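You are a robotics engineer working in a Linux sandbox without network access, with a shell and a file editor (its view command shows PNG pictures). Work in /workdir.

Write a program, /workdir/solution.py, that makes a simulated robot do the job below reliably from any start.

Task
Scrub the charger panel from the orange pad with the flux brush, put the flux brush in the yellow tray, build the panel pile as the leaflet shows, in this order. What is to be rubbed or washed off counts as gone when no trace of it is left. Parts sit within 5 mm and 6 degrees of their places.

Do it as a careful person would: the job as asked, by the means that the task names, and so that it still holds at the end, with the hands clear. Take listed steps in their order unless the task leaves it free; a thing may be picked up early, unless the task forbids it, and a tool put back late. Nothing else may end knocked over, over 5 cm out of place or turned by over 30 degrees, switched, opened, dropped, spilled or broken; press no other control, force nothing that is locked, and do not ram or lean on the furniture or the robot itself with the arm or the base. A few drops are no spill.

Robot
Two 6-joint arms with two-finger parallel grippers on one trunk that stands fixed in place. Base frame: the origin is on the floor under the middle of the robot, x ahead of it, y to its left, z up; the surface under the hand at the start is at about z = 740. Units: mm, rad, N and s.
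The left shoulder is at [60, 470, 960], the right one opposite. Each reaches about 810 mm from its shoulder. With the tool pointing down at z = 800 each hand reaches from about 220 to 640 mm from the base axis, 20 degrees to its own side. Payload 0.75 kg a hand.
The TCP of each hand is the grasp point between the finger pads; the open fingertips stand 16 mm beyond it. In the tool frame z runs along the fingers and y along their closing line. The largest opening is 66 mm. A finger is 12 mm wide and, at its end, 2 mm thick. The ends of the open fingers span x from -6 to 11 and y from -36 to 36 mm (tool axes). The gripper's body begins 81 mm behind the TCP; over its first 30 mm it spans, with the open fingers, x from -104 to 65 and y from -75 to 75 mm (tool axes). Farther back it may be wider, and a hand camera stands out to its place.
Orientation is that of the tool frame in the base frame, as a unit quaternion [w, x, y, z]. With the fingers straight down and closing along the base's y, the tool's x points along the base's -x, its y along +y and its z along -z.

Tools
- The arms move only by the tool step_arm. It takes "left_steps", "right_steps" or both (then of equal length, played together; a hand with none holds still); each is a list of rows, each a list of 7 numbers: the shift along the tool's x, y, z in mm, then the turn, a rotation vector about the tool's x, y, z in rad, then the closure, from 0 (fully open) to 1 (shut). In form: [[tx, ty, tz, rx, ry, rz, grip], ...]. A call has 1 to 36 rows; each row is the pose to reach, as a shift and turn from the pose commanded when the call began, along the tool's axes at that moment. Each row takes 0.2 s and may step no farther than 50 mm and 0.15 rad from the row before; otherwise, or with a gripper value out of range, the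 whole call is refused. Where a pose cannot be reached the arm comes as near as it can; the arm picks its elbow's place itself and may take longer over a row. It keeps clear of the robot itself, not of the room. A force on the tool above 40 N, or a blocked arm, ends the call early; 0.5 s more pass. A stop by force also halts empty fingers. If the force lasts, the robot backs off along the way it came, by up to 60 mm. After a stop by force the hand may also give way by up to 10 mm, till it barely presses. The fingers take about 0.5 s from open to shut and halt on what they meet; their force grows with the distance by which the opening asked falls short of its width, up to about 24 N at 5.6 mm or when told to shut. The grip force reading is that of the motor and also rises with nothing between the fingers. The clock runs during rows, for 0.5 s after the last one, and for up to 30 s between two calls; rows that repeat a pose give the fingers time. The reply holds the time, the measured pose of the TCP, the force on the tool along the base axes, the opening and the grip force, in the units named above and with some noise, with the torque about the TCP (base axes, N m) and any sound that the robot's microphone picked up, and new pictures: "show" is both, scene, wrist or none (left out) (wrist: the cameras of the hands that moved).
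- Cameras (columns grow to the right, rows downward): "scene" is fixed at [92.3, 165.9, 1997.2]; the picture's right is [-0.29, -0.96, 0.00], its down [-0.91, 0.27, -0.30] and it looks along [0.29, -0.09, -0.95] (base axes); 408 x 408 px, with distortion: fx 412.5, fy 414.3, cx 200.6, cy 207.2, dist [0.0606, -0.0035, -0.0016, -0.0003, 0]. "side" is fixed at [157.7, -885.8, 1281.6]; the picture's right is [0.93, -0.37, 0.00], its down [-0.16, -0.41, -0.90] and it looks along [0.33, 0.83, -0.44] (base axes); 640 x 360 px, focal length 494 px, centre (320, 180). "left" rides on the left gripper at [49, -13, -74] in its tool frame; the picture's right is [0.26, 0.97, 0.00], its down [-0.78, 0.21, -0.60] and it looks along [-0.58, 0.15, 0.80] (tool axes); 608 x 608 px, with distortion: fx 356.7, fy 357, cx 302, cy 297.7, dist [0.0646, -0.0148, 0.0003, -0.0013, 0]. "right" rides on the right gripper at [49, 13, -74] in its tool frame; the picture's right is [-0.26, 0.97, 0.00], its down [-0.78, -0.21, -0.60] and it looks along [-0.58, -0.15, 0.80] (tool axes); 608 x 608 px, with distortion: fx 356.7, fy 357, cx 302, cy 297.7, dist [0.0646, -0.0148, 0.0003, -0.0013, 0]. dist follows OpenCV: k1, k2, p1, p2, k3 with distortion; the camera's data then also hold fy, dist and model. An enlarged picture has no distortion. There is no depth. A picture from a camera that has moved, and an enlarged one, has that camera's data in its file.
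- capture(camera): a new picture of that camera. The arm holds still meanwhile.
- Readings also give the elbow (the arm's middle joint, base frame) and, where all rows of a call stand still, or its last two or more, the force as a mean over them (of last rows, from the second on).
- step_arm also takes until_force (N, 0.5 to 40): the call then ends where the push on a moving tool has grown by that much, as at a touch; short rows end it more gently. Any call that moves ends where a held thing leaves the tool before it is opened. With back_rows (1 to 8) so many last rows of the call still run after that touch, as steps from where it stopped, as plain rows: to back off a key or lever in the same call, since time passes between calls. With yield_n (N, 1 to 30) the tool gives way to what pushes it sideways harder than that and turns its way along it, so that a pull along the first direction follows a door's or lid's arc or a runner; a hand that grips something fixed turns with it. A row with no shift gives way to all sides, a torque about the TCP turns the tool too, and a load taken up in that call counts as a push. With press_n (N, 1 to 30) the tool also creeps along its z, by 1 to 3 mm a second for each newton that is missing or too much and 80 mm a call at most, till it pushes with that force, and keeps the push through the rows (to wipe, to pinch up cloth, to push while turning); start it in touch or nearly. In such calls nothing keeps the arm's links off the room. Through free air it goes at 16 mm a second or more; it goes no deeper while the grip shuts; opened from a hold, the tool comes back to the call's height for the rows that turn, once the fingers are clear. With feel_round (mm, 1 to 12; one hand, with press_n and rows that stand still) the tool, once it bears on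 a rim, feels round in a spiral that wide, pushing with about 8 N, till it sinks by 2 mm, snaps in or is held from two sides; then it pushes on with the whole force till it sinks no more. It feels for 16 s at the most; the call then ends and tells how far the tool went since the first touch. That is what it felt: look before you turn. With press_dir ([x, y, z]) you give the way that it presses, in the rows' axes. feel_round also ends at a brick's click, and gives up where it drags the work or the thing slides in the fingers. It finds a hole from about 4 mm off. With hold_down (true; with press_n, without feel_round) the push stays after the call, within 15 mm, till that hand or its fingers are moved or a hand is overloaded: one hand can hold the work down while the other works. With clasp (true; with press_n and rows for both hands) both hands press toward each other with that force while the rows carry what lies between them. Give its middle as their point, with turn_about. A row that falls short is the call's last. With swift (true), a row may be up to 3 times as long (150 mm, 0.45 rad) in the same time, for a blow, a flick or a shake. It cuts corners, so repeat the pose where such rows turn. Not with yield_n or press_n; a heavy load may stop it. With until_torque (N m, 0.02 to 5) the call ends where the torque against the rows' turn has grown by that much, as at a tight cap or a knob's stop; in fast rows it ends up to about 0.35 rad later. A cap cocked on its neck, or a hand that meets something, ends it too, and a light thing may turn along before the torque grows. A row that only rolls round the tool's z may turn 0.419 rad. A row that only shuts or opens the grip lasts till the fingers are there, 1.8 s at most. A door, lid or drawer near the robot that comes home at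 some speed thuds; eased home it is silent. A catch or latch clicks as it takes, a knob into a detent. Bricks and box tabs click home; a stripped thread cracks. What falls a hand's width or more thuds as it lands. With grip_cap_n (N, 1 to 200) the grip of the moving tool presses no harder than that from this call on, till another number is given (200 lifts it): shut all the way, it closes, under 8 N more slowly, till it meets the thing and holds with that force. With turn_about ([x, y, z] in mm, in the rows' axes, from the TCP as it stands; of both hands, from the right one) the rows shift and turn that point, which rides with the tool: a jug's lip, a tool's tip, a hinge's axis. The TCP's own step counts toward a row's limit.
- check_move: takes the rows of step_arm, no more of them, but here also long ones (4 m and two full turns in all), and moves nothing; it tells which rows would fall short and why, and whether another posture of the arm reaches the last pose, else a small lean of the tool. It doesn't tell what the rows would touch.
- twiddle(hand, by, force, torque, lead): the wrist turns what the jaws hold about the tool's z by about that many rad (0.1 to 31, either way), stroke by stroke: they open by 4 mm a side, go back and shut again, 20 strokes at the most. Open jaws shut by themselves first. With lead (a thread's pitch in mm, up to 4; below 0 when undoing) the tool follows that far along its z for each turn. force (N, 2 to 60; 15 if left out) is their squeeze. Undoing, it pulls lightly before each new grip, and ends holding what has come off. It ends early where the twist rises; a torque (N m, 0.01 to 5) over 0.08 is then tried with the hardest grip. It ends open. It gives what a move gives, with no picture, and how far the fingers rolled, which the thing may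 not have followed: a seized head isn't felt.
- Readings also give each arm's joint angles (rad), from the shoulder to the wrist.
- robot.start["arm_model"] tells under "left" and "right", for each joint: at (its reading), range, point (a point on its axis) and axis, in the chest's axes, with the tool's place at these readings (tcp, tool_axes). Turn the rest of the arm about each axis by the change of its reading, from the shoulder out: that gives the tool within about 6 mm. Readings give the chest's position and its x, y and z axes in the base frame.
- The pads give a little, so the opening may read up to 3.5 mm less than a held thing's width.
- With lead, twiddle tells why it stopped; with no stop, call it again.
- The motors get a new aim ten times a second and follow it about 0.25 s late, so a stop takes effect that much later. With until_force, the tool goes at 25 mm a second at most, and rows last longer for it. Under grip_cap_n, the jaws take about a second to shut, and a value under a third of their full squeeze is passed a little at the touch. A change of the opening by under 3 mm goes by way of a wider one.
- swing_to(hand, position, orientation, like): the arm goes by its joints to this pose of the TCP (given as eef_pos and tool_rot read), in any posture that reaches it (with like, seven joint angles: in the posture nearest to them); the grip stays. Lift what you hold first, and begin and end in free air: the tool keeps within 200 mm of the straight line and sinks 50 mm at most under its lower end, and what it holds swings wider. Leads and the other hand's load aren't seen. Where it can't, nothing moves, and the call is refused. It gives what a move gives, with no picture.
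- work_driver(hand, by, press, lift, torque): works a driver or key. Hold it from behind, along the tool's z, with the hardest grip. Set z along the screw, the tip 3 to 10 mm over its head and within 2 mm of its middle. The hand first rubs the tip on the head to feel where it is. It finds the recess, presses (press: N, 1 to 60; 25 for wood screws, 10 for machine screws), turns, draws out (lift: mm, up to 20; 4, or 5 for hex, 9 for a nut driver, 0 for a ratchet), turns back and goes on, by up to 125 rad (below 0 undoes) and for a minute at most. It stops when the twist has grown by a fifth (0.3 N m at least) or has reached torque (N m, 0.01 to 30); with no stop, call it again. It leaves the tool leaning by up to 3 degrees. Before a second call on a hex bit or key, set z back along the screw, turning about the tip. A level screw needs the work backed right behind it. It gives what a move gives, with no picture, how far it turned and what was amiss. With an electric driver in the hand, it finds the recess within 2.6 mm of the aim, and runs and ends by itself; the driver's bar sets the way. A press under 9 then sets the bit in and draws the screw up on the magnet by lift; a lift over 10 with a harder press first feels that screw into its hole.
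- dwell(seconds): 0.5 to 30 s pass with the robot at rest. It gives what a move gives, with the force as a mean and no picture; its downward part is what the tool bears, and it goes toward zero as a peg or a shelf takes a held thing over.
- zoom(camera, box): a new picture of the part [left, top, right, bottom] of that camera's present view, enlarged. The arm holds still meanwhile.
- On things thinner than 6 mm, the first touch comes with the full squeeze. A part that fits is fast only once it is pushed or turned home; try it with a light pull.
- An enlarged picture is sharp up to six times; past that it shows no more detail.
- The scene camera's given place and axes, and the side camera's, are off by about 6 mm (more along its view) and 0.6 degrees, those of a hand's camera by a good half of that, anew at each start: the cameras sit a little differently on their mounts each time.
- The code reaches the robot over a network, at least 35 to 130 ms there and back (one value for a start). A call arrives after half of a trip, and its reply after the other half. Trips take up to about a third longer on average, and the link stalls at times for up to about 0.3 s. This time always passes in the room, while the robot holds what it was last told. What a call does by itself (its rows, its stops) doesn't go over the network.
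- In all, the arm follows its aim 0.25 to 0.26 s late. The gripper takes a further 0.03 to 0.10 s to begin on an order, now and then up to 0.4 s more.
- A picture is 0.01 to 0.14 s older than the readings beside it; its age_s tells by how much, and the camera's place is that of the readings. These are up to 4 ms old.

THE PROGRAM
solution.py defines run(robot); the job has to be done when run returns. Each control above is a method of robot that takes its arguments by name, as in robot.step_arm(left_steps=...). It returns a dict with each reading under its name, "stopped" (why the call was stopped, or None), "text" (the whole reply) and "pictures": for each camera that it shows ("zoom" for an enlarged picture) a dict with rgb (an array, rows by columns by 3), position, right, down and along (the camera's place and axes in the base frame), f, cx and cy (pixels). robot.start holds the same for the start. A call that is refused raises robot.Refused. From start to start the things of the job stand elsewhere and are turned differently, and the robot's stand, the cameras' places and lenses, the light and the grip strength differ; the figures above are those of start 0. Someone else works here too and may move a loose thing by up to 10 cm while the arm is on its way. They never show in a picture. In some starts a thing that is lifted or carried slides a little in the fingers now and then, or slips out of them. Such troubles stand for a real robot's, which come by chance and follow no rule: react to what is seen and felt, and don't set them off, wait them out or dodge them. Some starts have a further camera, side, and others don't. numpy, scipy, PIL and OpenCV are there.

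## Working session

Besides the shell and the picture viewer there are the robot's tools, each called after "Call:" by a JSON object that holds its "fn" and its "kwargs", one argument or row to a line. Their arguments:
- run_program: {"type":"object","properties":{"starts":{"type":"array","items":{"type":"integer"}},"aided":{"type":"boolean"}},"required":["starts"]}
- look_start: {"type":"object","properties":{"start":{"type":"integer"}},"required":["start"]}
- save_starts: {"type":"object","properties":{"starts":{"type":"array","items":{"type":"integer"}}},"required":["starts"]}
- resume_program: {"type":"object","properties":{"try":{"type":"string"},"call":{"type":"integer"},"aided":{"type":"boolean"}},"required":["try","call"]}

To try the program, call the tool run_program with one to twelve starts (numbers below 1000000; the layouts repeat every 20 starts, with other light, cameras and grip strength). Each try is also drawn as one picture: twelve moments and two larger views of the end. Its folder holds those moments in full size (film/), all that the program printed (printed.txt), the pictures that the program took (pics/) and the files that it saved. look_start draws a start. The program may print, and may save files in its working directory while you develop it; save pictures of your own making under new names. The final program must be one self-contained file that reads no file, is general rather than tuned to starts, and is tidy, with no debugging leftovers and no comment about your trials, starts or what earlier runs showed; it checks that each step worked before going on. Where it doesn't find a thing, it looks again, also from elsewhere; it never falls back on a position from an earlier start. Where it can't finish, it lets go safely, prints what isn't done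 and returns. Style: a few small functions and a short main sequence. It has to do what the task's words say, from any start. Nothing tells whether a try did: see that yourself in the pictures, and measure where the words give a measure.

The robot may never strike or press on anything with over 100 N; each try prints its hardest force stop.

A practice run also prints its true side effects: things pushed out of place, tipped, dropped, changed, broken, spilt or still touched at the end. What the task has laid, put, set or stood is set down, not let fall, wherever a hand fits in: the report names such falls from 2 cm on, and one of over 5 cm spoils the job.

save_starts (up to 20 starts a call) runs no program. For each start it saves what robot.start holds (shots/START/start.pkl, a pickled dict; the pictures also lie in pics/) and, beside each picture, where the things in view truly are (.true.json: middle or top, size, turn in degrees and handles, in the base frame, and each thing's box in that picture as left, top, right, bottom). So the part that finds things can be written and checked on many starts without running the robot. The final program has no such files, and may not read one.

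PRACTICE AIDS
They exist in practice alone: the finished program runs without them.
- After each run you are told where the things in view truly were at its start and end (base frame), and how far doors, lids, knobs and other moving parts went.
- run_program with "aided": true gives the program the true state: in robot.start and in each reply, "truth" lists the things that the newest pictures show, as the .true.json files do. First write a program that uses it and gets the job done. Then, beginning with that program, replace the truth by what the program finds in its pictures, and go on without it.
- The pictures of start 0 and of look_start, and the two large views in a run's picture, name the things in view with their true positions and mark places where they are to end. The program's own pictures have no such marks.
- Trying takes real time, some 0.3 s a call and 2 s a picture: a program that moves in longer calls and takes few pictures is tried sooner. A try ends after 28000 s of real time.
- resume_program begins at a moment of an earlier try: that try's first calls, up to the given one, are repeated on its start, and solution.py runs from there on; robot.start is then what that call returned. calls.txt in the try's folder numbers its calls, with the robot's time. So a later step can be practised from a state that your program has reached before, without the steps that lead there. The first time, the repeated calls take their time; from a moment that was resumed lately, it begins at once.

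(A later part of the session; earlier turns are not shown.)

View /tmp/m.png

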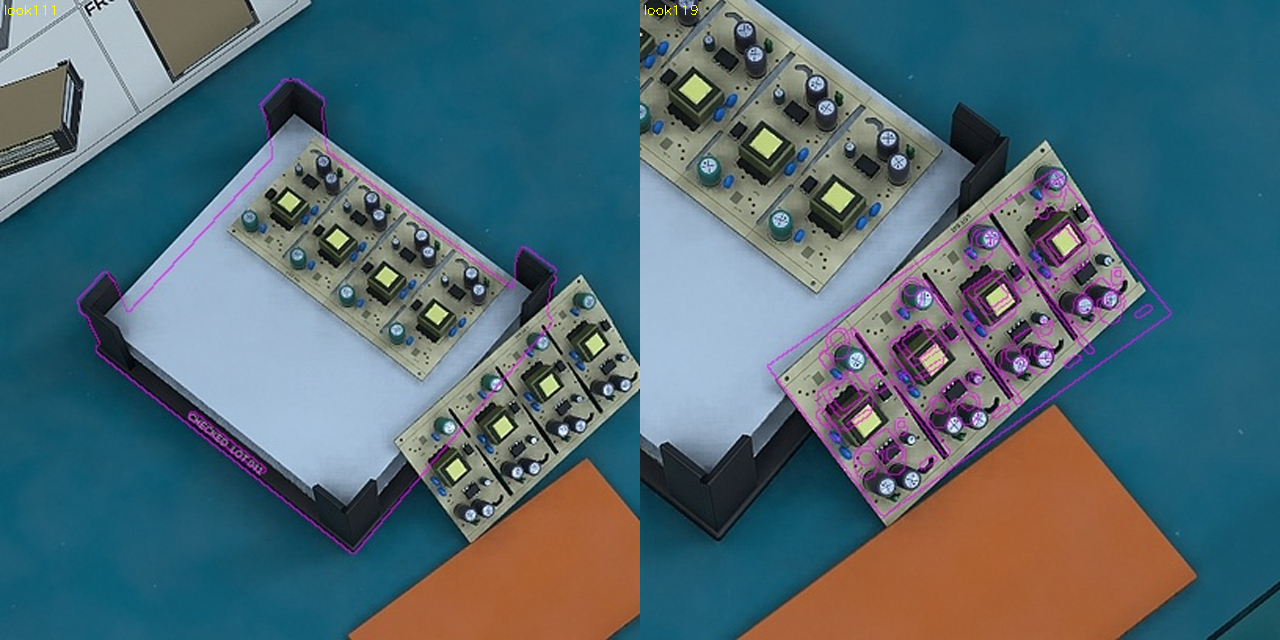

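```bash
cd /workdir/runs && for r in 034_start50 035_start29 037_start54 043_start56; do echo $r; grep -B5 -A1 "held thing left" $r/log.txt | sed 's/q=\[[^]]*\]//' | cut -c1-150; done; cd ..; ls runs/034_start50/film; grep -n -B3 -A12 "held thing" runs/034_start50/printed.txt | cut -c1-120 | head -30
```

```text
034_start50
355.9 step_arm left n=3 pos=[423.7, 287.6, 772.5]  F=[-0.6, 0.9, 1.9] w=33.6 []
356.9 step_arm left n=2 pos=[423.5, 288.7, 774.3]  F=[3.4, 0.0, -7.4] w=33.6 []
357.8 step_arm left n=2 pos=[423.9, 288.1, 773.6]  F=[-4.1, 1.5, 2.2] w=33.6 []
359.6 step_arm left n=6 pos=[423.0, 288.7, 759.8]  F=[-3.7, 3.3, 7.4] w=33.5 []
360.8 step_arm left n=2 pos=[422.9, 288.0, 759.9]  F=[-4.5, 3.8, 7.3] w=22.6 []
363.1 step_arm left n=8 pos=[425.6, 287.2, 796.5]  F=[-3.3, 1.0, 3.8] w=0.2 ['stopped in row 8 (left hand): the held thing left the tool; the commande
363.9 swing_to left n=0 pos=[425.4, 287.2, 796.4]  F=[-2.3, 0.4, 1.3] w=0.2 []
035_start29
646.8 step_arm left n=6 pos=[253.4, 302.5, 780.7]  F=[-4.2, 2.0, 4.4] w=24.9 []
648.2 step_arm left n=3 pos=[254.9, 303.3, 775.9]  F=[-4.8, 1.0, 5.5] w=24.9 []
649.7 step_arm left n=5 pos=[256.7, 302.2, 763.7]  F=[-1.4, 1.2, 4.7] w=24.9 []
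650.9 step_arm left n=2 pos=[256.3, 302.1, 763.6]  F=[-4.4, 1.6, 3.0] w=15.6 []
652.8 step_arm left n=7 pos=[255.5, 304.8, 798.7]  F=[5.5, -2.4, -10.5] w=15.6 []
656.0 step_arm left n=19 pos=[218.1, 240.8, 971.8]  F=[3.0, -6.1, 1.6] w=0.0 ['stopped in row 8 (left hand): the held thing left the tool; the command
656.8 swing_to left n=0 pos=[217.1, 241.0, 971.4]  F=[-2.0, 1.5, 0.2] w=0.0 []
037_start54
549.8 step_arm right n=2 pos=[426.4, -174.8, 775.9]  F=[5.6, 5.3, -2.6] w=33.8 []
550.8 step_arm right n=2 pos=[426.3, -174.0, 775.1]  F=[-1.2, -2.5, 4.2] w=33.8 []
552.4 step_arm right n=5 pos=[425.3, -174.7, 761.8]  F=[-3.2, -5.4, 6.0] w=33.8 []
553.9 step_arm right n=2 pos=[425.5, -174.4, 761.9]  F=[-4.4, -5.1, 4.5] w=22.7 []
555.7 step_arm right n=6 pos=[424.7, -175.6, 795.7]  F=[6.3, 5.9, -9.7] w=22.7 []
559.7 step_arm right n=20 pos=[501.3, -149.7, 944.1]  F=[0.7, 0.5, 3.5] w=0.0 ['stopped in row 12 (right hand): the held thing left the tool; the comm
560.5 swing_to right n=0 pos=[501.0, -149.6, 943.6]  F=[-0.9, -2.2, -2.2] w=0.0 []
043_start56
821.6 step_arm left n=2 pos=[340.7, 45.0, 778.1]  F=[7.0, -6.9, -1.1] w=34.2 []
822.7 step_arm left n=2 pos=[339.0, 44.7, 778.4]  F=[-0.8, 0.9, -1.0] w=34.2 []
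824.5 step_arm left n=6 pos=[338.2, 45.7, 767.0]  F=[-8.1, 10.8, 5.4] w=33.8 []
825.7 step_arm left n=2 pos=[338.2, 45.4, 767.0]  F=[-10.1, 13.7, 6.5] w=22.8 []
827.6 step_arm left n=6 pos=[337.5, 46.4, 795.3]  F=[0.3, -1.2, -8.7] w=22.8 []
831.6 step_arm left n=19 pos=[467.1, 12.7, 952.8]  F=[-6.7, 6.5, -1.7] w=0.1 ['stopped in row 13 (left hand): the held thing left the tool; the comman
832.4 swing_to left n=0 pos=[466.1, 12.0, 952.8]  F=[-5.7, 6.5, -3.4] w=0.1 []
00_0s.png
01_21s.png
02_42s.png
03_81s.png
04_102s.png
05_136s.png
06_168s.png
07_213s.png
08_253s.png
09_331s.png
10_395s.png
11_490s.png
75-landed t=360 off [ 0.4 -0.3  0.5  0.1 -0.3 -0.2] F [-3.7, 3.3, 7.4]
76-   then t=360 off [ 0.4 -0.3  0.5  0.1 -0.3 -0.2] F [-3.7, 3.3, 7.4]
77-width 22.6
78:Trouble: the left arm stopped: stopped in row 8 (left hand): the held thing left the tool; the commanded pose is now 
79-look 40 carrier 44/46 [ 0.7  0.5  0.  -0.   0.   1.4]
80-look 41 holder 101/113 [ 1.  -0.  -0.   0.  -0.   1.8]
81-look 42 tray 24/26 [ 0.   0.   0.   0.  -0.   0.1]
82-look 43 pad 22/22 [ 0.7 -0.2 -0.   0.  -0.  -0. ]
83-look 44 panel 59/59 [-0.  -0.  -0.   0.  -0.   0.3]
84-look 45 panel 79/79 [ 0.   0.1  0.  -0.  -0.  -0. ]
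85-look 46 panel 79/79 [-0.  0.  0.  0.  0. -0.]
86-look 47 panel 79/79 [ 0.  -0.1  0.  -0.   0.  -0. ]
87-look 48 panel 79/79 [-0.   0.1  0.  -0.   0.   0. ]
88-look 49 panel 79/79 [ 1.5 -0.9  0.  -0.   0.  -0.1]
89-look 50 brush 35/44 [ 0.5 -0.1 -0.  -0.   0.   0.1]
90-look 51 brush 8/44 [0. 0. 0. 0. 0. 0.]
```

```bash
cd /workdir; ls; wc -l src/*; cat build.sh resume.sh stopat.sh; ls dev
```

```text
build.sh
data
dev
dump.py
mont.py
pics
resume.sh
runs
shots
solution.py
src
src_rolled
start0
stopat.sh
   68 src/a_base.py
  161 src/b_models.py
  201 src/c_vision.py
  272 src/d_arm.py
  347 src/e_cell.py
  248 src/f_panels.py
  192 src/g_plates.py
  202 src/h_brush.py
  156 src/i_pile.py
   91 src/j_main.py
 1938 total
#!/bin/sh
# build.sh [extra.py]: join src/*.py (and an experiment) into solution.py
cd /workdir; cat src/[a-z]_*.py $1 > solution.py
#!/bin/sh
# resume.sh RUN STEP [LAST_STEP]: build a program that goes on from a saved step
cd /workdir
cat dev/debug.py > /tmp/x.py
cat >> /tmp/x.py <<EOP
def run(robot):
    cell=load_state(robot,'/workdir/runs/$1/state$2.pkl')
    steps=[prepare,scrub,put_brush_away]+[add_panels,add_sheet]*3
    for number in range($2,${3:-8}+1):
        STEP(cell,number)
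        if not persist(cell,steps[number],${4:-5}): return print('NOT DONE',number)
    STEP(cell,number+1)
EOP
./build.sh /tmp/x.py
python - <<EOP
import pickle
t=pickle.load(open('runs/$1/state$2.pkl','rb'))['reply']['time']; print('time',t)
EOP
grep "step $2 " runs/$1/printed.txt
#!/bin/sh
# stopat.sh RUN STEP TEXT: resume a step and stop at the NOTE of that text
cd /workdir; ./resume.sh $1 $2 $2 1 >/dev/null
cat >> solution.py <<EOP
class Enough(Exception): pass
_NOTE,_run=NOTE,run
def NOTE(text,arm,T):
    _NOTE(text,arm,T)
    if text=='$3': raise Enough()
def run(robot):
    try: _run(robot)
    except Enough: print('Stopped on purpose.')
EOP
__pycache__
brief.sh
cal_s0.py
debug.py
dirt.py
ed.py
fake.py
kin.py
panelfit.pkl
t1.py
t10.py
t11.py
t12.py
t13.py
t14.py
t15.py
t16.py
t17.py
t18.py
t19.py
t2.py
t20.py
t21.py
t22.py
t23.py
t24.py
t25.py
t3.py
t4.py
t5.py
t6.py
t7.py
t8.py
t9.py
util.py
vis0.py
world.py
x1.py
x2.py
x3.py
x4.py
x5.py
x6.py
x7.py
x8.py
```

```bash
cd /workdir; cat src/a_base* src/b_models*
```

```text
import itertools
from dataclasses import dataclass, replace

import cv2
import numpy as np
from scipy.optimize import least_squares
from scipy.spatial.transform import Rotation

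BENCH = 740.0
DEG = np.pi / 180
UP = np.array([0.0, 0.0, 1.0])


class Trouble(Exception):
    """A step did not work."""


# ---------------------------------------------------------------- poses

def rot(vector):
    return cv2.Rodrigues(np.asarray(vector, float))[0]


def pose(shift=(0, 0, 0), turn=(0, 0, 0)):
    T = np.eye(4)
    T[:3, :3], T[:3, 3] = rot(turn), shift
    return T


def flat(x, y, yaw, z=BENCH):
    return pose((x, y, z), (0, 0, yaw))


def axes(point, z, y):
    """The frame at a point with this z axis and a y axis as near to the given one as can be."""
    z = np.asarray(z, float) / np.linalg.norm(z)
    x = np.cross(y, z) / np.linalg.norm(np.cross(y, z))
    return np.vstack([np.c_[x, np.cross(z, x), z, point], [0, 0, 0, 1]])


def inv(T):
    return np.linalg.inv(T)


def twist(T):
    """Shift and rotation vector of a pose."""
    return np.r_[T[:3, 3], Rotation.from_matrix(T[:3, :3]).as_rotvec()]


def apply(T, points):
    return np.asarray(points, float) @ T[:3, :3].T + T[:3, 3]


def yaw_of(T):
    return np.arctan2(T[1, 0], T[0, 0])


def raised(T, height):
    return pose((0, 0, height)) @ T


def distance(A, B):
    return np.linalg.norm(A[:3, 3] - B[:3, 3])


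def spread(mm, degrees):
    return np.r_[np.broadcast_to(mm, 3), np.broadcast_to(degrees, 3) * DEG].astype(float)


# ---------------------------------------------------------------- what the things look like

TEAL, BLACK = (25, 100, 120), (34, 36, 42)
BOARD, PANEL, LAYER, FLOOR, TRAY, PAD = 1.6, 17.6, 18.2, 6.0, 4.0, 5.0
THICK = {'separator': 2.0, 'cover': 4.0}


@dataclass
class Model:
    parts: list        # coloured prisms, to draw it
    marks: list        # points that show well in a picture
    blocks: list       # boxes (low corner, high corner) to keep clear of
    back: tuple = ()   # further parts, and other marks, for a view of its underside


@dataclass(eq=False)
class Thing:
    kind: str
    T: np.ndarray
    doubted: np.ndarray = None     # its pose when a picture last seemed to show it gone

    @property
    def model(self):
        return MODELS[self.kind]

    def seen_from(self, C):
        """The parts to draw and the marks to look for."""
        if self.model.back and (C - self.T)[:3, 3] @ self.T[:3, 2] < 0:
            return self.model.parts + self.model.back[0], self.model.back[1]
        return self.model.parts, self.model.marks

    def shell(self, gap=25):
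        """Points all over the outside of the thing, in its own frame."""
        return np.array([point for low, high in self.model.blocks for point in itertools.product(
            *(np.linspace(a, b, 2 + int((b - a) / gap)) for a, b in zip(low, high)))])


def rect(x, y, length, width):
    return np.array([[-1, -1], [1, -1], [1, 1], [-1, 1]]) * [length / 2, width / 2] + [x, y]


def disc(x, y, radius):
    angles = np.arange(12) * np.pi / 6
    return np.c_[np.cos(angles), np.sin(angles)] * radius + [x, y]


def level(outline, z):
    return np.c_[outline, np.full(len(outline), z)]


def grid(xs, ys, z):
    return np.dstack(np.meshgrid(xs, ys, z, indexing='ij'))


def prism(outline, low, high, top, side=None, bottom=None, lean=(0, 0)):
    corners = np.r_[level(outline, low), level(np.add(outline, lean), high)]
    return corners, top, side or top, bottom or side or top


def rim(outline, z, gap):
    """Evenly spaced points round an outline."""
    return [point for a, b in zip(level(outline, z), np.roll(level(outline, z), -1, 0))
            for point in np.linspace(a, b, max(1, round(np.linalg.norm(b - a) / gap)), endpoint=False)]


def panel_back(x):
    """The chips on the solder side of one board."""
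    large = [(-7.2, 22.3, 6.2, 4.4), (11.8, 20.4, 4.6, 4.6), (5.4, -30, 4.4, 3.4)]
    small = [(-11, 32), (-7.5, 32), (-4, 32), (-14, 28), (-14, 25), (1, 28), (7.5, 26), (15, 27), (1.5, 21), (0, 16), (-13.5, 14), (-10, 13),
             (-6.5, 12), (-3, 13), (7, 14), (10.5, 13), (14, 14), (12, 9), (-11.5, 7.5), (-7, 6), (-2, 7.5), (-3, 3), (-4, -9), (2.5, -9), (6, -10),
             (9, -14), (-10, -12), (-10, -15.5), (-10, -18.5), (-10, -22), (-14.5, -14), (-14.5, -20), (-4.5, -19), (0, -23), (-5, -25), (-11, -31)]
    chips = [rect(*chip) + [x, 0] for chip in large + [(*at, 2, 2) for at in small]]
    return [prism(chip, -0.4, -0.2, (50, 62, 70)) for chip in chips], [(x + dx, y, -0.4) for dx, y, *_ in large + small[1::8]]


def panel_model():
    dark, slot = (45, 48, 52), (15, 50, 60)
    parts = [prism(rect(0, 0, 160, 86), 0, BOARD, (170, 170, 138), (110, 110, 85), (45, 185, 200))]
    marks = rim(rect(0, 0, 160, 86), BOARD / 2, 27)
    back = [], list(marks)
    for x in (-60, -20, 20, 60):
        parts += [prism(rect(x + 3, -8, 14, 20), BOARD, 5, dark),
                  prism(rect(x + 3, -8, 18.4, 16), 3, 15, (75, 88, 55)),
                  prism(rect(x + 3, -8, 16, 14), 15, 15.5, dark),
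                  prism(rect(x + 3, -8, 10.8, 10.6), 15.5, 16.4, (200, 215, 130)),
                  prism(rect(x - 14.5, -7, 4.6, 6.5), BOARD, 5, dark),
                  prism(rect(x, 15.5, 9.4, 6.6), BOARD, 5, dark)]
        marks += [(x + 3 + dx, -8 + dy, 16.4) for dx in (-5.4, 5.4) for dy in (-5.3, 5.3)]
        marks += [(x - 14.5, -7, 5), (x, 15.5, 5), (x + 15.5, 1, 10), (x + 15.5, -7.5, 10), (x - 1.5, -28.5, 10)]
        for dx, y, radius, height, sleeve in ((-10, -31.1, 4.9, 14.6, (35, 105, 95)), (2, 27, 4.9, 17.1, (62, 62, 82)),
                                              (12.9, 21, 4.9, 17.1, (62, 62, 82)), (-10, 16, 2.5, 9.6, (62, 70, 85))):
            parts += [prism(disc(x + dx, y, radius), BOARD, height - 0.1, sleeve),
                      prism(disc(x + dx, y, radius * 0.7), height - 0.1, height, (175, 190, 212))]
            marks.append((x + dx, y, height))
        parts += [prism(rect(x + dx, y, 2.8, 5.8), 4, 10, (35, 85, 170)) for dx, y in ((15.5, 1), (15.5, -7.5), (-1.5, -28.5))]
        cuts, ends = [rect(x - 10.8, 35, 8, 2.8)], [(x + 20, y) for y in (-35, -11, 37) if x < 60]
        if ends:
            cuts += [rect(x + 20, -23, 2, 24), [(x + 19.7, -5), (x + 20.3, -5), (x + 21.5, 37), (x + 18.5, 37)]]
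        parts += [prism(cut, BOARD, BOARD + 0.1, slot) for cut in cuts]
        marks += [(*end, BOARD) for end in ends]
        chips, spots = panel_back(x)
        back = back[0] + chips + [prism(cut, -0.1, 0, slot) for cut in cuts], back[1] + spots + [(*end, 0) for end in ends]
    return Model(parts, marks, [((-80, -43, 0), (80, 43, PANEL))], back)


def carrier_model():
    parts = [prism(rect(0, 0, 216, 202), 0, FLOOR, (48, 48, 55), BLACK),
             prism(rect(0, -96, 62, 4.5), FLOOR, FLOOR + 0.1, (150, 150, 155))]
    marks, blocks = rim(rect(0, 0, 216, 202), FLOOR / 2, 18), [((-108, -101, 0), (108, 101, FLOOR))]
    for sx, sy in itertools.product((-1, 1), repeat=2):
        for wing, flare in ((rect(92.5 * sx, 96.5 * sy, 25, 3), (0, 4 * sy)), (rect(103.5 * sx, 85.5 * sy, 3, 25), (4 * sx, 0))):
            parts += [prism(wing, z, z + 16, BLACK) for z in (FLOOR, 20, 36, 52)] + [prism(wing, 68, 76, BLACK, lean=flare)]
            both = np.r_[wing, wing + flare]
            blocks.append(((*both.min(0), 0), (*both.max(0), 76)))
    return Model(parts, marks, blocks)


def brush_model():
    spine = np.array([(-91, 24.5), (-5, 6), (17, -9), (26, -11.7), (92, -11.7)])
    half = np.array([[0, 6.2], [0, 6.6], [0, 6], [0, 5], [0, 5]])
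    parts = [prism(rect(57, -24, 61, 15.5), -4, 4, (40, 42, 46))]
    for share, top, colour in ((1, 2, (26, 32, 38)), (0.6, 6, (58, 64, 72))):
        low, high = spine - half * share, spine + half * share
        parts += [prism([low[i], low[i + 1], high[i + 1], high[i]], top - 4, top, colour) for i in range(4)]
    bristles = [(26.3, -21), (26.3, -32), (87.5, -32), (87.5, -21), (92, -16)]
    marks = rim(np.r_[(spine - half)[:3], bristles, (spine + half)[::-1]], 0, 10)
    return Model(parts, marks, [((-91, 8, -7), (-45, 31, 7)), ((-45, -16, -7), (26, 20, 7)), ((26, -31.5, -7), (92, -7, 7))])


def tray_model():
    walls = [rect(s * 50, 0, 4, 236) for s in (-1, 1)] + [rect(0, s * 117.5, 101, 4) for s in (-1, 1)]
    parts = [prism(rect(0, 0, 100, 235), 0, TRAY, (185, 165, 25))] + [prism(w, 0, 20, (200, 180, 40), (150, 130, 20)) for w in walls]
    return Model(parts, rim(rect(0, 0, 105, 240), 20, 25), [((*w.min(0), 0), (*w.max(0), 20)) for w in walls] + [((-50, -117, 0), (50, 117, 1))])


def holder_model():
    prongs = [rect(x + dx, y, 3, 22) for x in (-40, 0, 40) for dx in (-4, 4) for y in (-66, 66)]
    parts = [prism(rect(0, 0, 104, 180), 0, 5, (80, 90, 108))] + [prism(p, 5, 45, (70, 82, 95)) for p in prongs]
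    return Model(parts, rim(rect(0, 0, 104, 180), 5, 30), [((-52, -90, 0), (52, 90, 45))])


def slab_model(length, width, low, high, face, edge, gap=22):
    outline = rect(0, 0, length, width)
    return Model([prism(outline, low, high, face, edge, face)], rim(outline, (low + high) / 2, gap),
                 [((-length / 2, -width / 2, low), (length / 2, width / 2, high))])


MODELS = {'panel': panel_model(), 'carrier': carrier_model(), 'brush': brush_model(), 'tray': tray_model(),
          'holder': holder_model(), 'pad': slab_model(190, 100, 0, PAD, (160, 80, 42), (120, 60, 30)),
          'separator': slab_model(200, 186, -1, 1, (150, 170, 192), (185, 200, 220)),
          'cover': slab_model(200, 186, -2, 2, (110, 98, 75), (150, 135, 110)),
          'leaflet': slab_model(420, 297, -3, 0, (175, 185, 195), (175, 185, 195), 40)}
ON_ITS_SIDE = pose((0, 0, 7))
PARTS_DOWN = pose((0, 0, PANEL), (np.pi, 0, 0))
RESTING = {'panel': [np.eye(4), PARTS_DOWN], 'brush': [ON_ITS_SIDE, ON_ITS_SIDE @ pose(turn=(np.pi, 0, 0))],
           'separator': [pose((0, 0, 1))], 'cover': [pose((0, 0, 2))]}
LEANING = pose((0, 67.5, 132), (63 * DEG, 0, 0))
RACK = [('holder', np.eye(4))] + [(kind, axes((x + 93 * tilt, 0, 98), (1, 0, -tilt), (0, 0, 1))) for kind, x, tilt in
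                                  (('separator', 40, 0.033), ('separator', 0, 0.033), ('cover', -40, 0.0))]
```

```bash
cd /workdir; cat src/c_vision*
```

```text
# ---------------------------------------------------------------- seeing

@dataclass
class View:
    """A picture without distortion, its camera matrix and the camera's pose."""
    rgb: np.ndarray
    K: np.ndarray
    C: np.ndarray
    hidden: np.ndarray = None

    @classmethod
    def of(cls, picture, C, blockers=()):
        """Blockers are balls (x, y, z, radius) that stand in the way."""
        K = np.array([[picture['f'], 0, picture['cx']], [0, picture.get('fy', picture['f']), picture['cy']], [0, 0, 1]], float)
        rgb = np.asarray(picture['rgb'], np.uint8)
        maps = cv2.initUndistortRectifyMap(K, np.array(picture.get('dist', [0] * 5), float), None, K, rgb.shape[1::-1], cv2.CV_32FC2)
        view = cls(cv2.remap(rgb, maps[0], None, cv2.INTER_CUBIC), K, C)
        view.hidden = cv2.remap(np.zeros(rgb.shape[:2], np.uint8), maps[0], None, cv2.INTER_NEAREST, borderValue=1)
        for ball in blockers:
            depth = (ball[:3] - C[:3, 3]) @ C[:3, 2]
            if depth > ball[3] + 5:
                cv2.circle(view.hidden, view.pixels(ball[:3]).astype(int).tolist(), int(ball[3] * K[0, 0] / depth), 1, -1)
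        return view

    def pixels(self, points):
        local = (np.asarray(points) - self.C[:3, 3]) @ self.C[:3, :3]
        return local[..., :2] / np.maximum(local[..., 2:], 1) * self.K[[0, 1], [0, 1]] + self.K[:2, 2]

    def colours(self, points):
        """The picture's colours at a grid of points."""
        return np.float32(cv2.remap(self.rgb, np.float32(self.pixels(points)), None, cv2.INTER_LINEAR))

    def turned(self, C, K, size):
        """What a camera in the same place sees that is turned to C and has the matrix K."""
        H = K @ C[:3, :3].T @ self.C[:3, :3] @ inv(self.K)
        blur = max(0.01, 0.4 * self.K[0, 0] / K[0, 0])
        rgb = cv2.warpPerspective(cv2.GaussianBlur(self.rgb, (0, 0), blur), H, size, borderValue=TEAL)
        return View(rgb, K, C, cv2.warpPerspective(self.hidden, H, size, flags=cv2.INTER_NEAREST, borderValue=1))

    def reduced(self, points, fineness=1.9):
        """The picture made so small that the nearer ones of these points have about so many pixels to the mm."""
        scale = np.clip(self.K[0, 0] / np.percentile(np.linalg.norm(points - self.C[:3, 3], axis=1), 25) / fineness, 1, 2.2)
        size = tuple(int(length / scale) for length in self.rgb.shape[1::-1])
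        return self.turned(self.C, self.K / [[scale], [scale], [1]], size) if scale > 1.1 else self

    def facing(self, point, reach, step, along=None):
        """A square view round a point, `reach` mm to each side, `step` mm to the pixel."""
        C = axes(self.C[:3, 3], point - self.C[:3, 3] if along is None else along, self.C[:3, 1] if along is None else (0, -1, 0))
        local, size = apply(inv(C), point), int(2 * reach / step)
        f = local[2] / step
        K = np.array([[f, 0, size / 2 - local[0] / step], [0, f, size / 2 - local[1] / step], [0, 0, 1]])
        return self.turned(C, K, (size, size))


def draw(view, things, fine=3):
    """The things as this camera would see them on the bench, and which of them each pixel shows (from 1)."""
    height, width = view.rgb.shape[:2]
    image, jobs = np.full((height * fine, width * fine, 4), (*TEAL, 0), np.uint8), []
    for number, thing in enumerate(things, 1):
        for corners, *colours in thing.seen_from(view.C)[0]:
            points = apply(thing.T, corners)
            offsets = points - view.C[:3, 3]
            if (offsets @ view.C[:3, 2]).min() > 5:
                jobs.append((round(thing.T[2, 3] + np.sign(thing.T[2, 2]) * corners[:, 2].mean(), 1), -np.linalg.norm(offsets.mean(0)), number, points, colours))
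    for _, _, number, points, (top, side, bottom) in sorted(jobs, key=lambda job: job[:2]):
        corners = np.round(((view.pixels(points) + 0.5) * fine - 0.5) * 16).astype(np.int32)
        low, high = np.split(corners, 2)
        cv2.fillConvexPoly(image, cv2.convexHull(corners), (*side, number), shift=4)
        if cv2.contourArea(high, True) < 0:
            cv2.fillConvexPoly(image, high, (*top, number), shift=4)
        if cv2.contourArea(low, True) > 0:
            cv2.fillConvexPoly(image, low, (*bottom, number), shift=4)
    rgb = cv2.resize(image[..., :3], (width, height), interpolation=cv2.INTER_AREA)
    return cv2.GaussianBlur(rgb, (0, 0), 0.7), image[fine // 2::fine, fine // 2::fine, 3]


def moved(things, D):
    return [replace(thing, T=D @ thing.T) for thing in things]


def likeness(view, things, margin=3):
    """How well a drawing of the things fits the picture at each shift; the middle of the map is no shift."""
    drawn, owner = draw(view, things, 2)
    mask = cv2.dilate((owner > 0).astype(np.uint8), np.ones((2 * margin + 1,) * 2))
    x, y, w, h = cv2.boundingRect(mask)
    if min(w, h) < 4:
        return np.zeros(owner.shape, np.float32)
    real = np.where(view.hidden[..., None] > 0, np.uint8(TEAL), view.rgb)
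    rows, columns = owner.shape
    real = cv2.copyMakeBorder(real, *[max(rows, columns) // 2 + 1] * 4, cv2.BORDER_CONSTANT, value=TEAL)
    real = real[y + 1:y + h + rows, x + 1:x + w + columns].astype(np.float32)
    weight = mask[y:y + h, x:x + w].astype(np.float32)
    patch = drawn[y:y + h, x:x + w].astype(np.float32)
    patch = (patch - patch[weight > 0].mean(0)) * weight[..., None]
    sums = [cv2.matchTemplate(np.ascontiguousarray(layer), weight, cv2.TM_CCORR) for layer in (*cv2.split(real), (real ** 2).sum(2))]
    variance = sums[3] - sum(s ** 2 for s in sums[:3]) / weight.sum()
    energy = (patch ** 2).sum()
    return cv2.matchTemplate(real, patch, cv2.TM_CCORR) / np.sqrt(energy * np.maximum(variance, 0.2 * energy))


def search(view, things, centre, reach, turns, step, along=None):
    """Rough matches, best first, as (score, motion): the things turn about the line of sight and shift across it."""
    size = max(np.linalg.norm(apply(t.T, t.shell()) - centre, axis=1).max() for t in things)
    small = view.facing(centre, reach + size, step, along)
    hub, found = pose(centre) @ pose(turn=twist(small.C)[3:]), []
    for turn in turns:
        spin = hub @ pose(turn=(0, 0, turn)) @ inv(hub)
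        scores = likeness(small, moved(things, spin))
        for row, column in np.argwhere((scores > 0.25) & (scores == cv2.dilate(scores, np.ones((9, 9))))):
            shift = (np.array([column, row]) - len(scores) // 2) * step
            if np.abs(shift).max() <= reach:
                found.append((float(scores[row, column]), pose(hub[:3, :2] @ shift) @ spin))
    return sorted(found, key=lambda item: -item[0])


def detail(rgb):
    """A picture's sharp changes of colour and brightness, without its soft shadows."""
    logs = np.log(np.float32(rgb) + 50)
    logs -= 0.7 * logs.mean(2, keepdims=True)
    return cv2.GaussianBlur(logs, (0, 0), 1.0) - cv2.GaussianBlur(logs, (0, 0), 3.8)


def match_patch(real, patch, reach):
    """Where a patch lies in a piece of picture, and a matrix that drops the direction in which it can't tell."""
    scores = cv2.matchTemplate(real, patch, cv2.TM_CCOEFF_NORMED)
    away = (np.mgrid[-reach:reach + 1, -reach:reach + 1] ** 2).sum(0) / reach ** 2
    row, column = np.unravel_index(np.argmax((scores - 0.03 * away)[1:-1, 1:-1]), (2 * reach - 1,) * 2)
    s = scores[row:row + 3, column:column + 3]
    if s[1, 1] < 0.45:
        return None
    mixed = (s[2, 2] + s[0, 0] - s[0, 2] - s[2, 0]) / 4
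    bend = -np.array([[s[1, 2] + s[1, 0] - 2 * s[1, 1], mixed], [mixed, s[2, 1] + s[0, 1] - 2 * s[1, 1]]])
    finer = np.clip(np.linalg.pinv(bend, 0.1) @ [s[1, 2] - s[1, 0], s[2, 1] - s[0, 1]] / 2, -1, 1)
    slopes = np.reshape(np.gradient(patch.astype(float), axis=(1, 0)), (2, -1))
    strength, directions = np.linalg.eigh(slopes @ slopes.T)
    return finer + [column + 1 - reach, row + 1 - reach], (directions * np.sqrt(np.clip(strength / strength[1] * 1.15 - 0.15, 0, 1))).T


def match(view, things, others, reach, half=9):
    """The marks found in the picture, as (thing's index, mark, pixel, weight), and how many were in sight.
    What lies loose in the carrier doesn't tell where the carrier is."""
    drawn, owner = draw(view, things + others)
    pad, found, visible = half + reach, [], 0
    real, drawn = cv2.copyMakeBorder(detail(view.rgb), *[pad] * 4, cv2.BORDER_CONSTANT), detail(drawn)
    for index, thing in enumerate(things[:1] if things[0].kind == 'carrier' else things):
        marks = thing.seen_from(view.C)[1]
        for mark, pixel in zip(marks, view.pixels(apply(thing.T, marks))):
            x, y = np.round(pixel).astype(int)
            if not (half <= x < drawn.shape[1] - half and half <= y < drawn.shape[0] - half):
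                continue
            window = np.s_[y - half:y + half + 1, x - half:x + half + 1]
            if view.hidden[window].any() or drawn[window].std() < 0.003 or index + 1 not in owner[y - 2:y + 3, x - 2:x + 3]:
                continue
            visible += 1
            hit = match_patch(real[y:y + 2 * pad + 1, x:x + 2 * pad + 1], drawn[window], reach)
            if hit:
                found.append((index, mark, pixel + hit[0], hit[1]))
    return [np.array(column) for column in zip(*found)], visible


def misses(view, poses, matches):
    index, marks, pixels, weights = matches
    T = np.array(poses)[index]
    points = np.einsum('nij,nj->ni', T[:, :3, :3], marks) + T[:, :3, 3]
    return np.einsum('nij,nj->ni', weights, view.pixels(points) - pixels)


@dataclass
class Fit:
    D: np.ndarray            # the motion that takes the things to where they are seen
    matches: list = None
    good: int = 0
    visible: int = 0

    def holds(self, least=10, share=0.6):
        return self.good >= max(least, share * self.visible)


def fit(view, things, frame, sigma, others=(), start=np.eye(4), reaches=(10, 4, 3)):
    """Move the things together till their drawing fits the picture; sigma is their freedom along the frame's axes."""
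    def motion(x):
        return frame @ pose(x[:3], x[3:]) @ back

    def errors(x):
        D = motion(x)
        return misses(view, [D @ thing.T for thing in things], matches)

    back = inv(frame)
    x = twist(back @ start @ frame)
    for reach in reaches:
        matches, visible = match(view, moved(things, motion(x)), list(others), reach)
        if not matches:
            return Fit(motion(x), visible=visible)
        for slack in (reach, reach / 2, 2, 1, 1):
            trust = 2 / np.sqrt(1 + (errors(x) ** 2).sum(1, keepdims=True) / slack ** 2)
            at, *beside = [np.r_[(errors(y) * trust).ravel(), y / sigma] for y in x + np.eye(7, 6, -1) * 1e-5]
            x = x - np.linalg.lstsq((beside - at).T / 1e-5, at, rcond=None)[0]
    good = np.linalg.norm(errors(x), axis=1) < 2.8
    return Fit(motion(x), [column[good] for column in matches], int(good.sum()), visible)
```

```bash
cd /workdir; cat src/d_arm*
```

```text
# ---------------------------------------------------------------- the arms

SIDE = {'left': 1.0, 'right': -1.0}
UPPER_ARM, CRANK, FOREARM, HAND = 305.85, 0.19595, 300.0, 199.7
LOW = np.array([-2.0, -1.5, 0.50, -2.9, 0.22, -2.9])
HIGH = np.array([2.2, 1.19, 2.8, 2.9, 2.08, 2.9])
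SLACK = np.array([0.1, 0.025, 0.15, 0.1, 0.1, 0.1])
PARKED = np.array([1.85, -0.8, 2.25, 0.0, 1.6, 0.6])
FRICTION = np.array([2.0, 13.0, 6.0, 3.5, 4.0, 3.0]) / 1000
LEVER = np.array([550.0, 550.0, 400.0, 200.0, 200.0, 100.0])
WIDE = 66.0


def turns(axis, angles):
    """A stack of rotations about the y (1) or z (2) axis."""
    R = np.tile(np.eye(3), (len(angles), 1, 1))
    i, j = (axis + 1) % 3, (axis + 2) % 3
    R[:, i, i] = R[:, j, j] = np.cos(angles)
    R[:, j, i], R[:, i, j] = np.sin(angles), -np.sin(angles)
    return R


def links(hand, q):
    """Shoulder, elbows, wrists and tool poses for a stack of joint vectors."""
    q = np.atleast_2d(q) * [-SIDE[hand], 1, 1, -SIDE[hand], 1, -SIDE[hand]]
    shoulder, waist = np.array([60, 470 * SIDE[hand], 960]), turns(2, q[:, 0])
    elbow = shoulder + UPPER_ARM * (waist @ turns(1, q[:, 1] + CRANK))[:, :, 2]
    forearm = waist @ turns(1, q[:, 1] + q[:, 2])
    wrist, T = elbow + FOREARM * forearm[:, :, 2], np.tile(np.eye(4), (len(q), 1, 1))
    T[:, :3, :3] = forearm @ turns(2, q[:, 3]) @ turns(1, q[:, 4]) @ turns(2, q[:, 5])
    T[:, :3, 3] = wrist + HAND * T[:, :3, 2]
    return shoulder, elbow, wrist, T


def forward(hand, q):
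    return links(hand, q)[3][0]


def inverse(hand, T, slack=0.0):
    """The joints that put the tool at T, or None."""
    way = T[:3, 3] - HAND * T[:3, 2] - [60, 470 * SIDE[hand], 960]
    length, heading, sign = np.linalg.norm(way), np.arctan2(way[1], way[0]), -SIDE[hand]
    bend = np.arccos(np.clip((length ** 2 - UPPER_ARM ** 2 - FOREARM ** 2) / (2 * UPPER_ARM * FOREARM), -1, 1))
    lift = np.arccos(way[2] / length) - np.arctan2(FOREARM * np.sin(bend), UPPER_ARM + FOREARM * np.cos(bend))
    M = (rot((0, 0, heading)) @ rot((0, lift + bend, 0))).T @ T[:3, :3]
    q = np.array([sign * heading, lift - CRANK, bend + CRANK, sign * np.arctan2(M[1, 2], M[0, 2]),
                  np.arccos(np.clip(M[2, 2], -1, 1)), sign * np.arctan2(M[2, 1], -M[2, 0])])
    return q if np.all(q > LOW - slack) and np.all(q < HIGH + slack) else None


def outreach(q):
    """How far the wrist is out from the shoulder's axis."""
    return UPPER_ARM * np.sin(q[1] + CRANK) + FOREARM * np.sin(q[1] + q[2])


def sag(q):
    """How far each joint hangs behind its command under the arm's weight."""
    return np.array([0, 3.2e-5 * outreach(q), 0.0075, 0, 0, 0])


def finger_balls(opening):
    return np.array([(x + sx * wide, sy * (opening / 2 + out), z, radius) for sx in (-1, 1) for sy in (-1, 1)
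                     for x, wide, out, z, radius in ((2.5, 3, 1, 13, 3), (2, 5, 2, 7, 3.5), (2, 7, 3.5, 0, 4), (2, 9, 5.5, -9, 5),
                                                     (1, 11, 8, -19, 6), (1, 14, 10, -30, 8), (0, 16, 12, -44, 10), (0, 14, 14, -62, 12))])


def body_balls(hand):
    rail = [(x, y, z, 8) for x in (-14, 14) for y in np.linspace(-69, 69, 9) for z in (-87, -101)]
    lens = [(55, -14.5 * SIDE[hand], -86, 12), (35, -12 * SIDE[hand], -92, 8), (26, 25, -104, 7), (26, -25, -104, 7)]
    return np.array(rail + lens + [(-98, 0, -122, 25), (-72, 0, -130, 24), (-45, 0, -130, 18), (-10, 0, -123, 32), (0, 0, -160, 36)])


def gaps(balls, blocks):
    """For each set of balls, the least gap to any of the blocks (inverse poses, half sizes)."""
    back, half = blocks
    local = np.abs(np.einsum('bij,npj->npbi', back[:, :3, :3], balls[..., :3], optimize=True) + back[:, :3, 3]) - half
    outside = np.linalg.norm(np.maximum(local, 0), axis=-1) + np.minimum(local.max(-1), 0)
    return (outside.min(-1) - balls[..., 3]).min(-1)


def between(A, B, mm=8.0, rad=0.04):
    """Poses on the straight way from A to B, without A."""
    turn = twist(inv(A) @ B)[3:]
    count = int(max(distance(A, B) / mm, np.linalg.norm(turn) / rad)) + 1
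    return [pose((B[:3, 3] - A[:3, 3]) * k) @ A @ pose(turn=turn * k) for k in np.arange(1, count + 1) / count]


def joint_line(a, b, mm=25.0):
    return np.linspace(a, b, 2 + int(np.abs(b - a) @ LEVER / mm))


class Arm:
    def __init__(self, cell, hand):
        self.cell, self.hand = cell, hand
        self.errors = np.zeros(12)           # offsets of the six joints and of the camera on its mount
        self.mount = inv(self.read_pose()) @ camera_pose(cell.robot.start['pictures'][hand])
        self.sent = self.read_joints()
        self.bias, self.band = np.zeros(6), FRICTION.copy()
        self.heading = np.zeros(6)
        self.opening, self.width = WIDE, 0.0
        self.held = self.hold = self.in_hand = self.came_from = None

    def reading(self, name):
        return self.cell.reply[f'{self.hand}_{name}']

    def read_pose(self):
        return pose(self.reading('eef_pos'), Rotation.from_quat(np.roll(self.reading('tool_rot'), -1)).as_rotvec())

    def read_joints(self):
        return np.delete(np.array(self.reading('joint angles'), float), 2)

    @property
    def q(self):
        return self.read_joints() + self.errors[:6]

    @property
    def tool(self):
        return forward(self.hand, self.q)

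    def camera(self, joints, errors):
        return forward(self.hand, joints + errors[:6]) @ self.mount @ pose(errors[6:9], errors[9:])

    def balls(self, q, opening=None, load=None, skip=0):
        """The arm as balls (x, y, z, radius) for a stack of joint vectors, without the first `skip` rings of the fingers."""
        fingers = finger_balls(self.opening if opening is None else opening).reshape(4, -1, 4)[:, skip:].reshape(-1, 4)
        local = np.vstack([fingers, body_balls(self.hand)] + ([] if load is None else [level(load, 1.0)]))
        shoulder, elbow, wrist, T = links(self.hand, q)
        points = [np.einsum('nij,pj->npi', T[:, :3, :3], local[:, :3]) + T[:, None, :3, 3]]
        points += [(a + (b - a) * k)[:, None] for a, b in ((wrist, elbow), (elbow, shoulder)) for k in np.arange(6) / 6]
        radii = np.r_[local[:, 3], [36] * 6, [45] * 6]
        return np.dstack([np.hstack(points), np.tile(radii, (len(T), 1))])

    def boxes(self):
        """The arm as it stands, as boxes (frame, low corner, high corner)."""
        shoulder, elbow, wrist, T = (np.squeeze(part) for part in links(self.hand, self.q))
        rings = finger_balls(self.opening).reshape(4, -1, 4).swapaxes(0, 1).reshape(-1, 4)
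        parts = np.split(rings, [16, 24]) + np.split(body_balls(self.hand), [36, 38, 43])
        limbs = [(axes(a, b - a, np.cross(wrist - elbow, elbow - shoulder)), (-r, -r, -r), (r, r, np.linalg.norm(b - a) + r))
                 for a, b, r in ((wrist, elbow, 36), (elbow, shoulder, 45))]
        return limbs + [(T, (part[:, :3] - part[:, 3:]).min(0), (part[:, :3] + part[:, 3:]).max(0)) for part in parts]

    def clearance(self, q, blocks, **how):
        """The least gap to the blocks, of the hand to its own arm and of the wrist to the shoulder's axis, for a stack of joint vectors."""
        balls = self.balls(q, **how)
        hand, own = balls[:, :-14, None], balls[:, None, -10:]
        inner = (np.linalg.norm(hand[..., :3] - own[..., :3], axis=-1) - hand[..., 3] - own[..., 3]).min((1, 2))
        return np.min([gaps(balls, blocks), inner + 15, outreach(np.atleast_2d(q).T) - 65], axis=0)

    def load(self):
        return None if self.held is None else apply(self.in_hand, self.held.shell())

    def send(self, commands, openings):
        """Play joint commands as rows."""
        poses = links(self.hand, commands)[3]
        while len(poses):
            back, rows = inv(forward(self.hand, self.sent)), []
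            while len(rows) < min(36, len(poses)) and (not rows or np.linalg.norm(rows[-1][3:6]) < 2.2):
                rows.append([*map(float, twist(back @ poses[len(rows)])), float(1 - openings[len(rows)] / WIDE)])
            stopped = self.cell.call('step_arm', **{f'{self.hand}_steps': rows})['stopped']
            count = len(rows)
            self.sent, self.opening = commands[count - 1], openings[count - 1]
            if stopped or np.abs(self.read_joints() - self.sent).max() > 0.13:
                self.take_over()
                raise Trouble(f'the {self.hand} arm stopped: {stopped or "it fell short"}')
            poses, commands, openings = poses[count:], commands[count:], openings[count:]

    def take_over(self):
        """Command the place where the arm stands, so that later rows start from a known pose."""
        self.sent, self.heading = self.read_joints() - sag(self.q), np.zeros(6)
        T = forward(self.hand, self.sent)
        self.cell.call('swing_to', hand=self.hand, position=T[:3, 3].tolist(), like=np.insert(self.sent, 2, 0).tolist(),
                       orientation=np.roll(Rotation.from_matrix(T[:3, :3]).as_quat(), 1).tolist())

    def follow(self, path, openings=None, pace=1.0, dead=0.25):
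        """Go through joint vectors; each joint's command leads by its sag and its friction."""
        openings = np.broadcast_to(self.opening if openings is None else openings, len(path))
        commands, grips, turned = [self.sent], [self.opening], self.q
        for q, opening in zip(path, openings):
            going = np.abs(q - turned) * LEVER > dead
            self.heading = np.where(going, np.sign(q - turned), self.heading)
            turned = np.where(going, q, turned)
            commands.append(q - self.errors[:6] - sag(q) + self.bias + self.heading * self.band)
            grips.append(opening)
        commands, poses = np.array(commands), links(self.hand, commands)[3]
        rows = [max(distance(a, b) / 42, np.linalg.norm(twist(inv(a) @ b)[3:]) / 0.115, np.abs(p - q).max() / 0.2, abs(wider) / 40) / pace + 1e-6
                for a, b, p, q, wider in zip(poses, poses[1:], commands, commands[1:], np.diff(grips))]
        clock = np.r_[0, np.cumsum(rows)]
        ticks = np.linspace(0, clock[-1], int(clock[-1]) + 2)[1:]
        ticks = np.r_[ticks, ticks[-1]]
        self.send(np.array([np.interp(ticks, clock, column) for column in commands.T]).T, np.interp(ticks, clock, grips))

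    def learn(self):
        """Note how far the command leads each joint that has just come to rest in free air."""
        seen = self.sent - self.read_joints() + sag(self.q)
        news = np.clip(seen - self.bias - self.heading * self.band, -0.012, 0.012) * np.abs(self.heading)
        self.bias = np.clip(self.bias + 0.55 * news, -0.02, 0.02)
        self.band = np.clip(self.band + 0.15 * news * self.heading, FRICTION / 2, FRICTION * 2)

    def settle(self, q, within=1.0, tries=5):
        for _ in range(tries):
            self.learn()
            off = twist(inv(self.tool) @ forward(self.hand, q))
            if np.linalg.norm(off[:3]) < within and np.linalg.norm(off[3:]) < within * 0.006:
                break
            still = np.abs(q - self.q) * LEVER < 0.4 * within
            self.heading[still] = 0
            self.follow([np.where(still, self.q, q)], dead=0.01)

    def glide(self, *poses, openings=None, pace=0.5, within=None):
        """Move the tool on straight lines; with `within`, correct it till it is that many mm from the last pose."""
        legs = [between(A, B) for A, B in zip((self.tool,) + poses, poses)]
        path = [inverse(self.hand, T, SLACK) for leg in legs for T in leg]
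        if any(q is None for q in path) or np.abs(np.diff([self.q] + path, axis=0)).max() > 1:
            raise Trouble(f'the {self.hand} arm cannot reach')
        if openings is not None:
            openings = np.interp(np.arange(len(path)) + 1, np.cumsum([0] + [len(leg) for leg in legs]), [self.opening, *openings])
        self.follow(path, openings, pace)
        if within:
            self.settle(path[-1], within)

    def grip(self, opening):
        self.send(np.array([self.sent] * 2), [opening] * 2)
        return self.reading('grip_width')

    def route(self, goal, margin=22):
        """Joint vectors on a free way to the goal, by way of as few random postures as it takes."""
        blocks, load, start = self.cell.blocks(self, [self.held], PANEL), self.load(), self.q
        ends = np.minimum(self.clearance([start, goal], blocks, load=load) - 2, margin)

        def free(a, b):
            path = joint_line(a, b)
            need = np.minimum(margin, np.minimum(*[gap + np.abs(path - end) @ LEVER / 25 for gap, end in zip(ends, (start, goal))]))
            return all(np.all(self.clearance(path[k::4], blocks, load=load) > need[k::4]) for k in range(min(4, len(path))))

        trees, rng = ([[start]], [[goal]]), np.random.default_rng(0)
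        ways = [[start, goal]] if free(start, goal) else []
        for attempt in range(600):
            if ways and (len(ways[0]) == 2 or attempt > 25):
                break
            via = start + (goal - start) * rng.choice([0, 1, rng.random()]) + [0, -0.2, 0, 0, 0, 0]
            via = np.clip(via + rng.normal(size=6) * [0.4, 0.4, 0.4, 0.6, 0.5, 0.8] * min(1.5, 0.3 + attempt / 60), LOW, HIGH)
            if self.clearance(via, blocks, load=load)[0] < margin:
                continue
            nearest = [[tree[0]] + sorted(tree[1:], key=lambda way: np.abs(way[-1] - via) @ LEVER)[:2] for tree in trees]
            grown = [next((way + [via] for way in near if free(way[-1], via)), None) for near in nearest]
            if all(grown):
                ways.append(grown[0] + grown[1][-2::-1])
            for tree, way in zip(trees, grown):
                tree += [way] if way else []
        if not ways:
            raise Trouble(f'no free way for the {self.hand} arm')
        way = min(ways, key=lambda way: (np.abs(np.diff(way, axis=0)) @ LEVER).sum())
        return np.vstack([joint_line(a, b, 15)[1:] for a, b in zip(way, way[1:])])

    def travel(self, goal, within=None, opening=None):
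        """Go to a pose or a joint vector round whatever is in the way."""
        goal = goal if goal.ndim == 1 else inverse(self.hand, goal, SLACK)
        if goal is None:
            raise Trouble(f'the {self.hand} arm cannot reach')
        self.follow(self.route(goal), opening)
        if within:
            self.settle(goal, within)

    def park(self):
        if np.abs(self.q - PARKED).max() > 0.15:
            self.travel(PARKED)


def camera_pose(picture):
    return axes(picture['position'], picture['along'], picture['down'])
```

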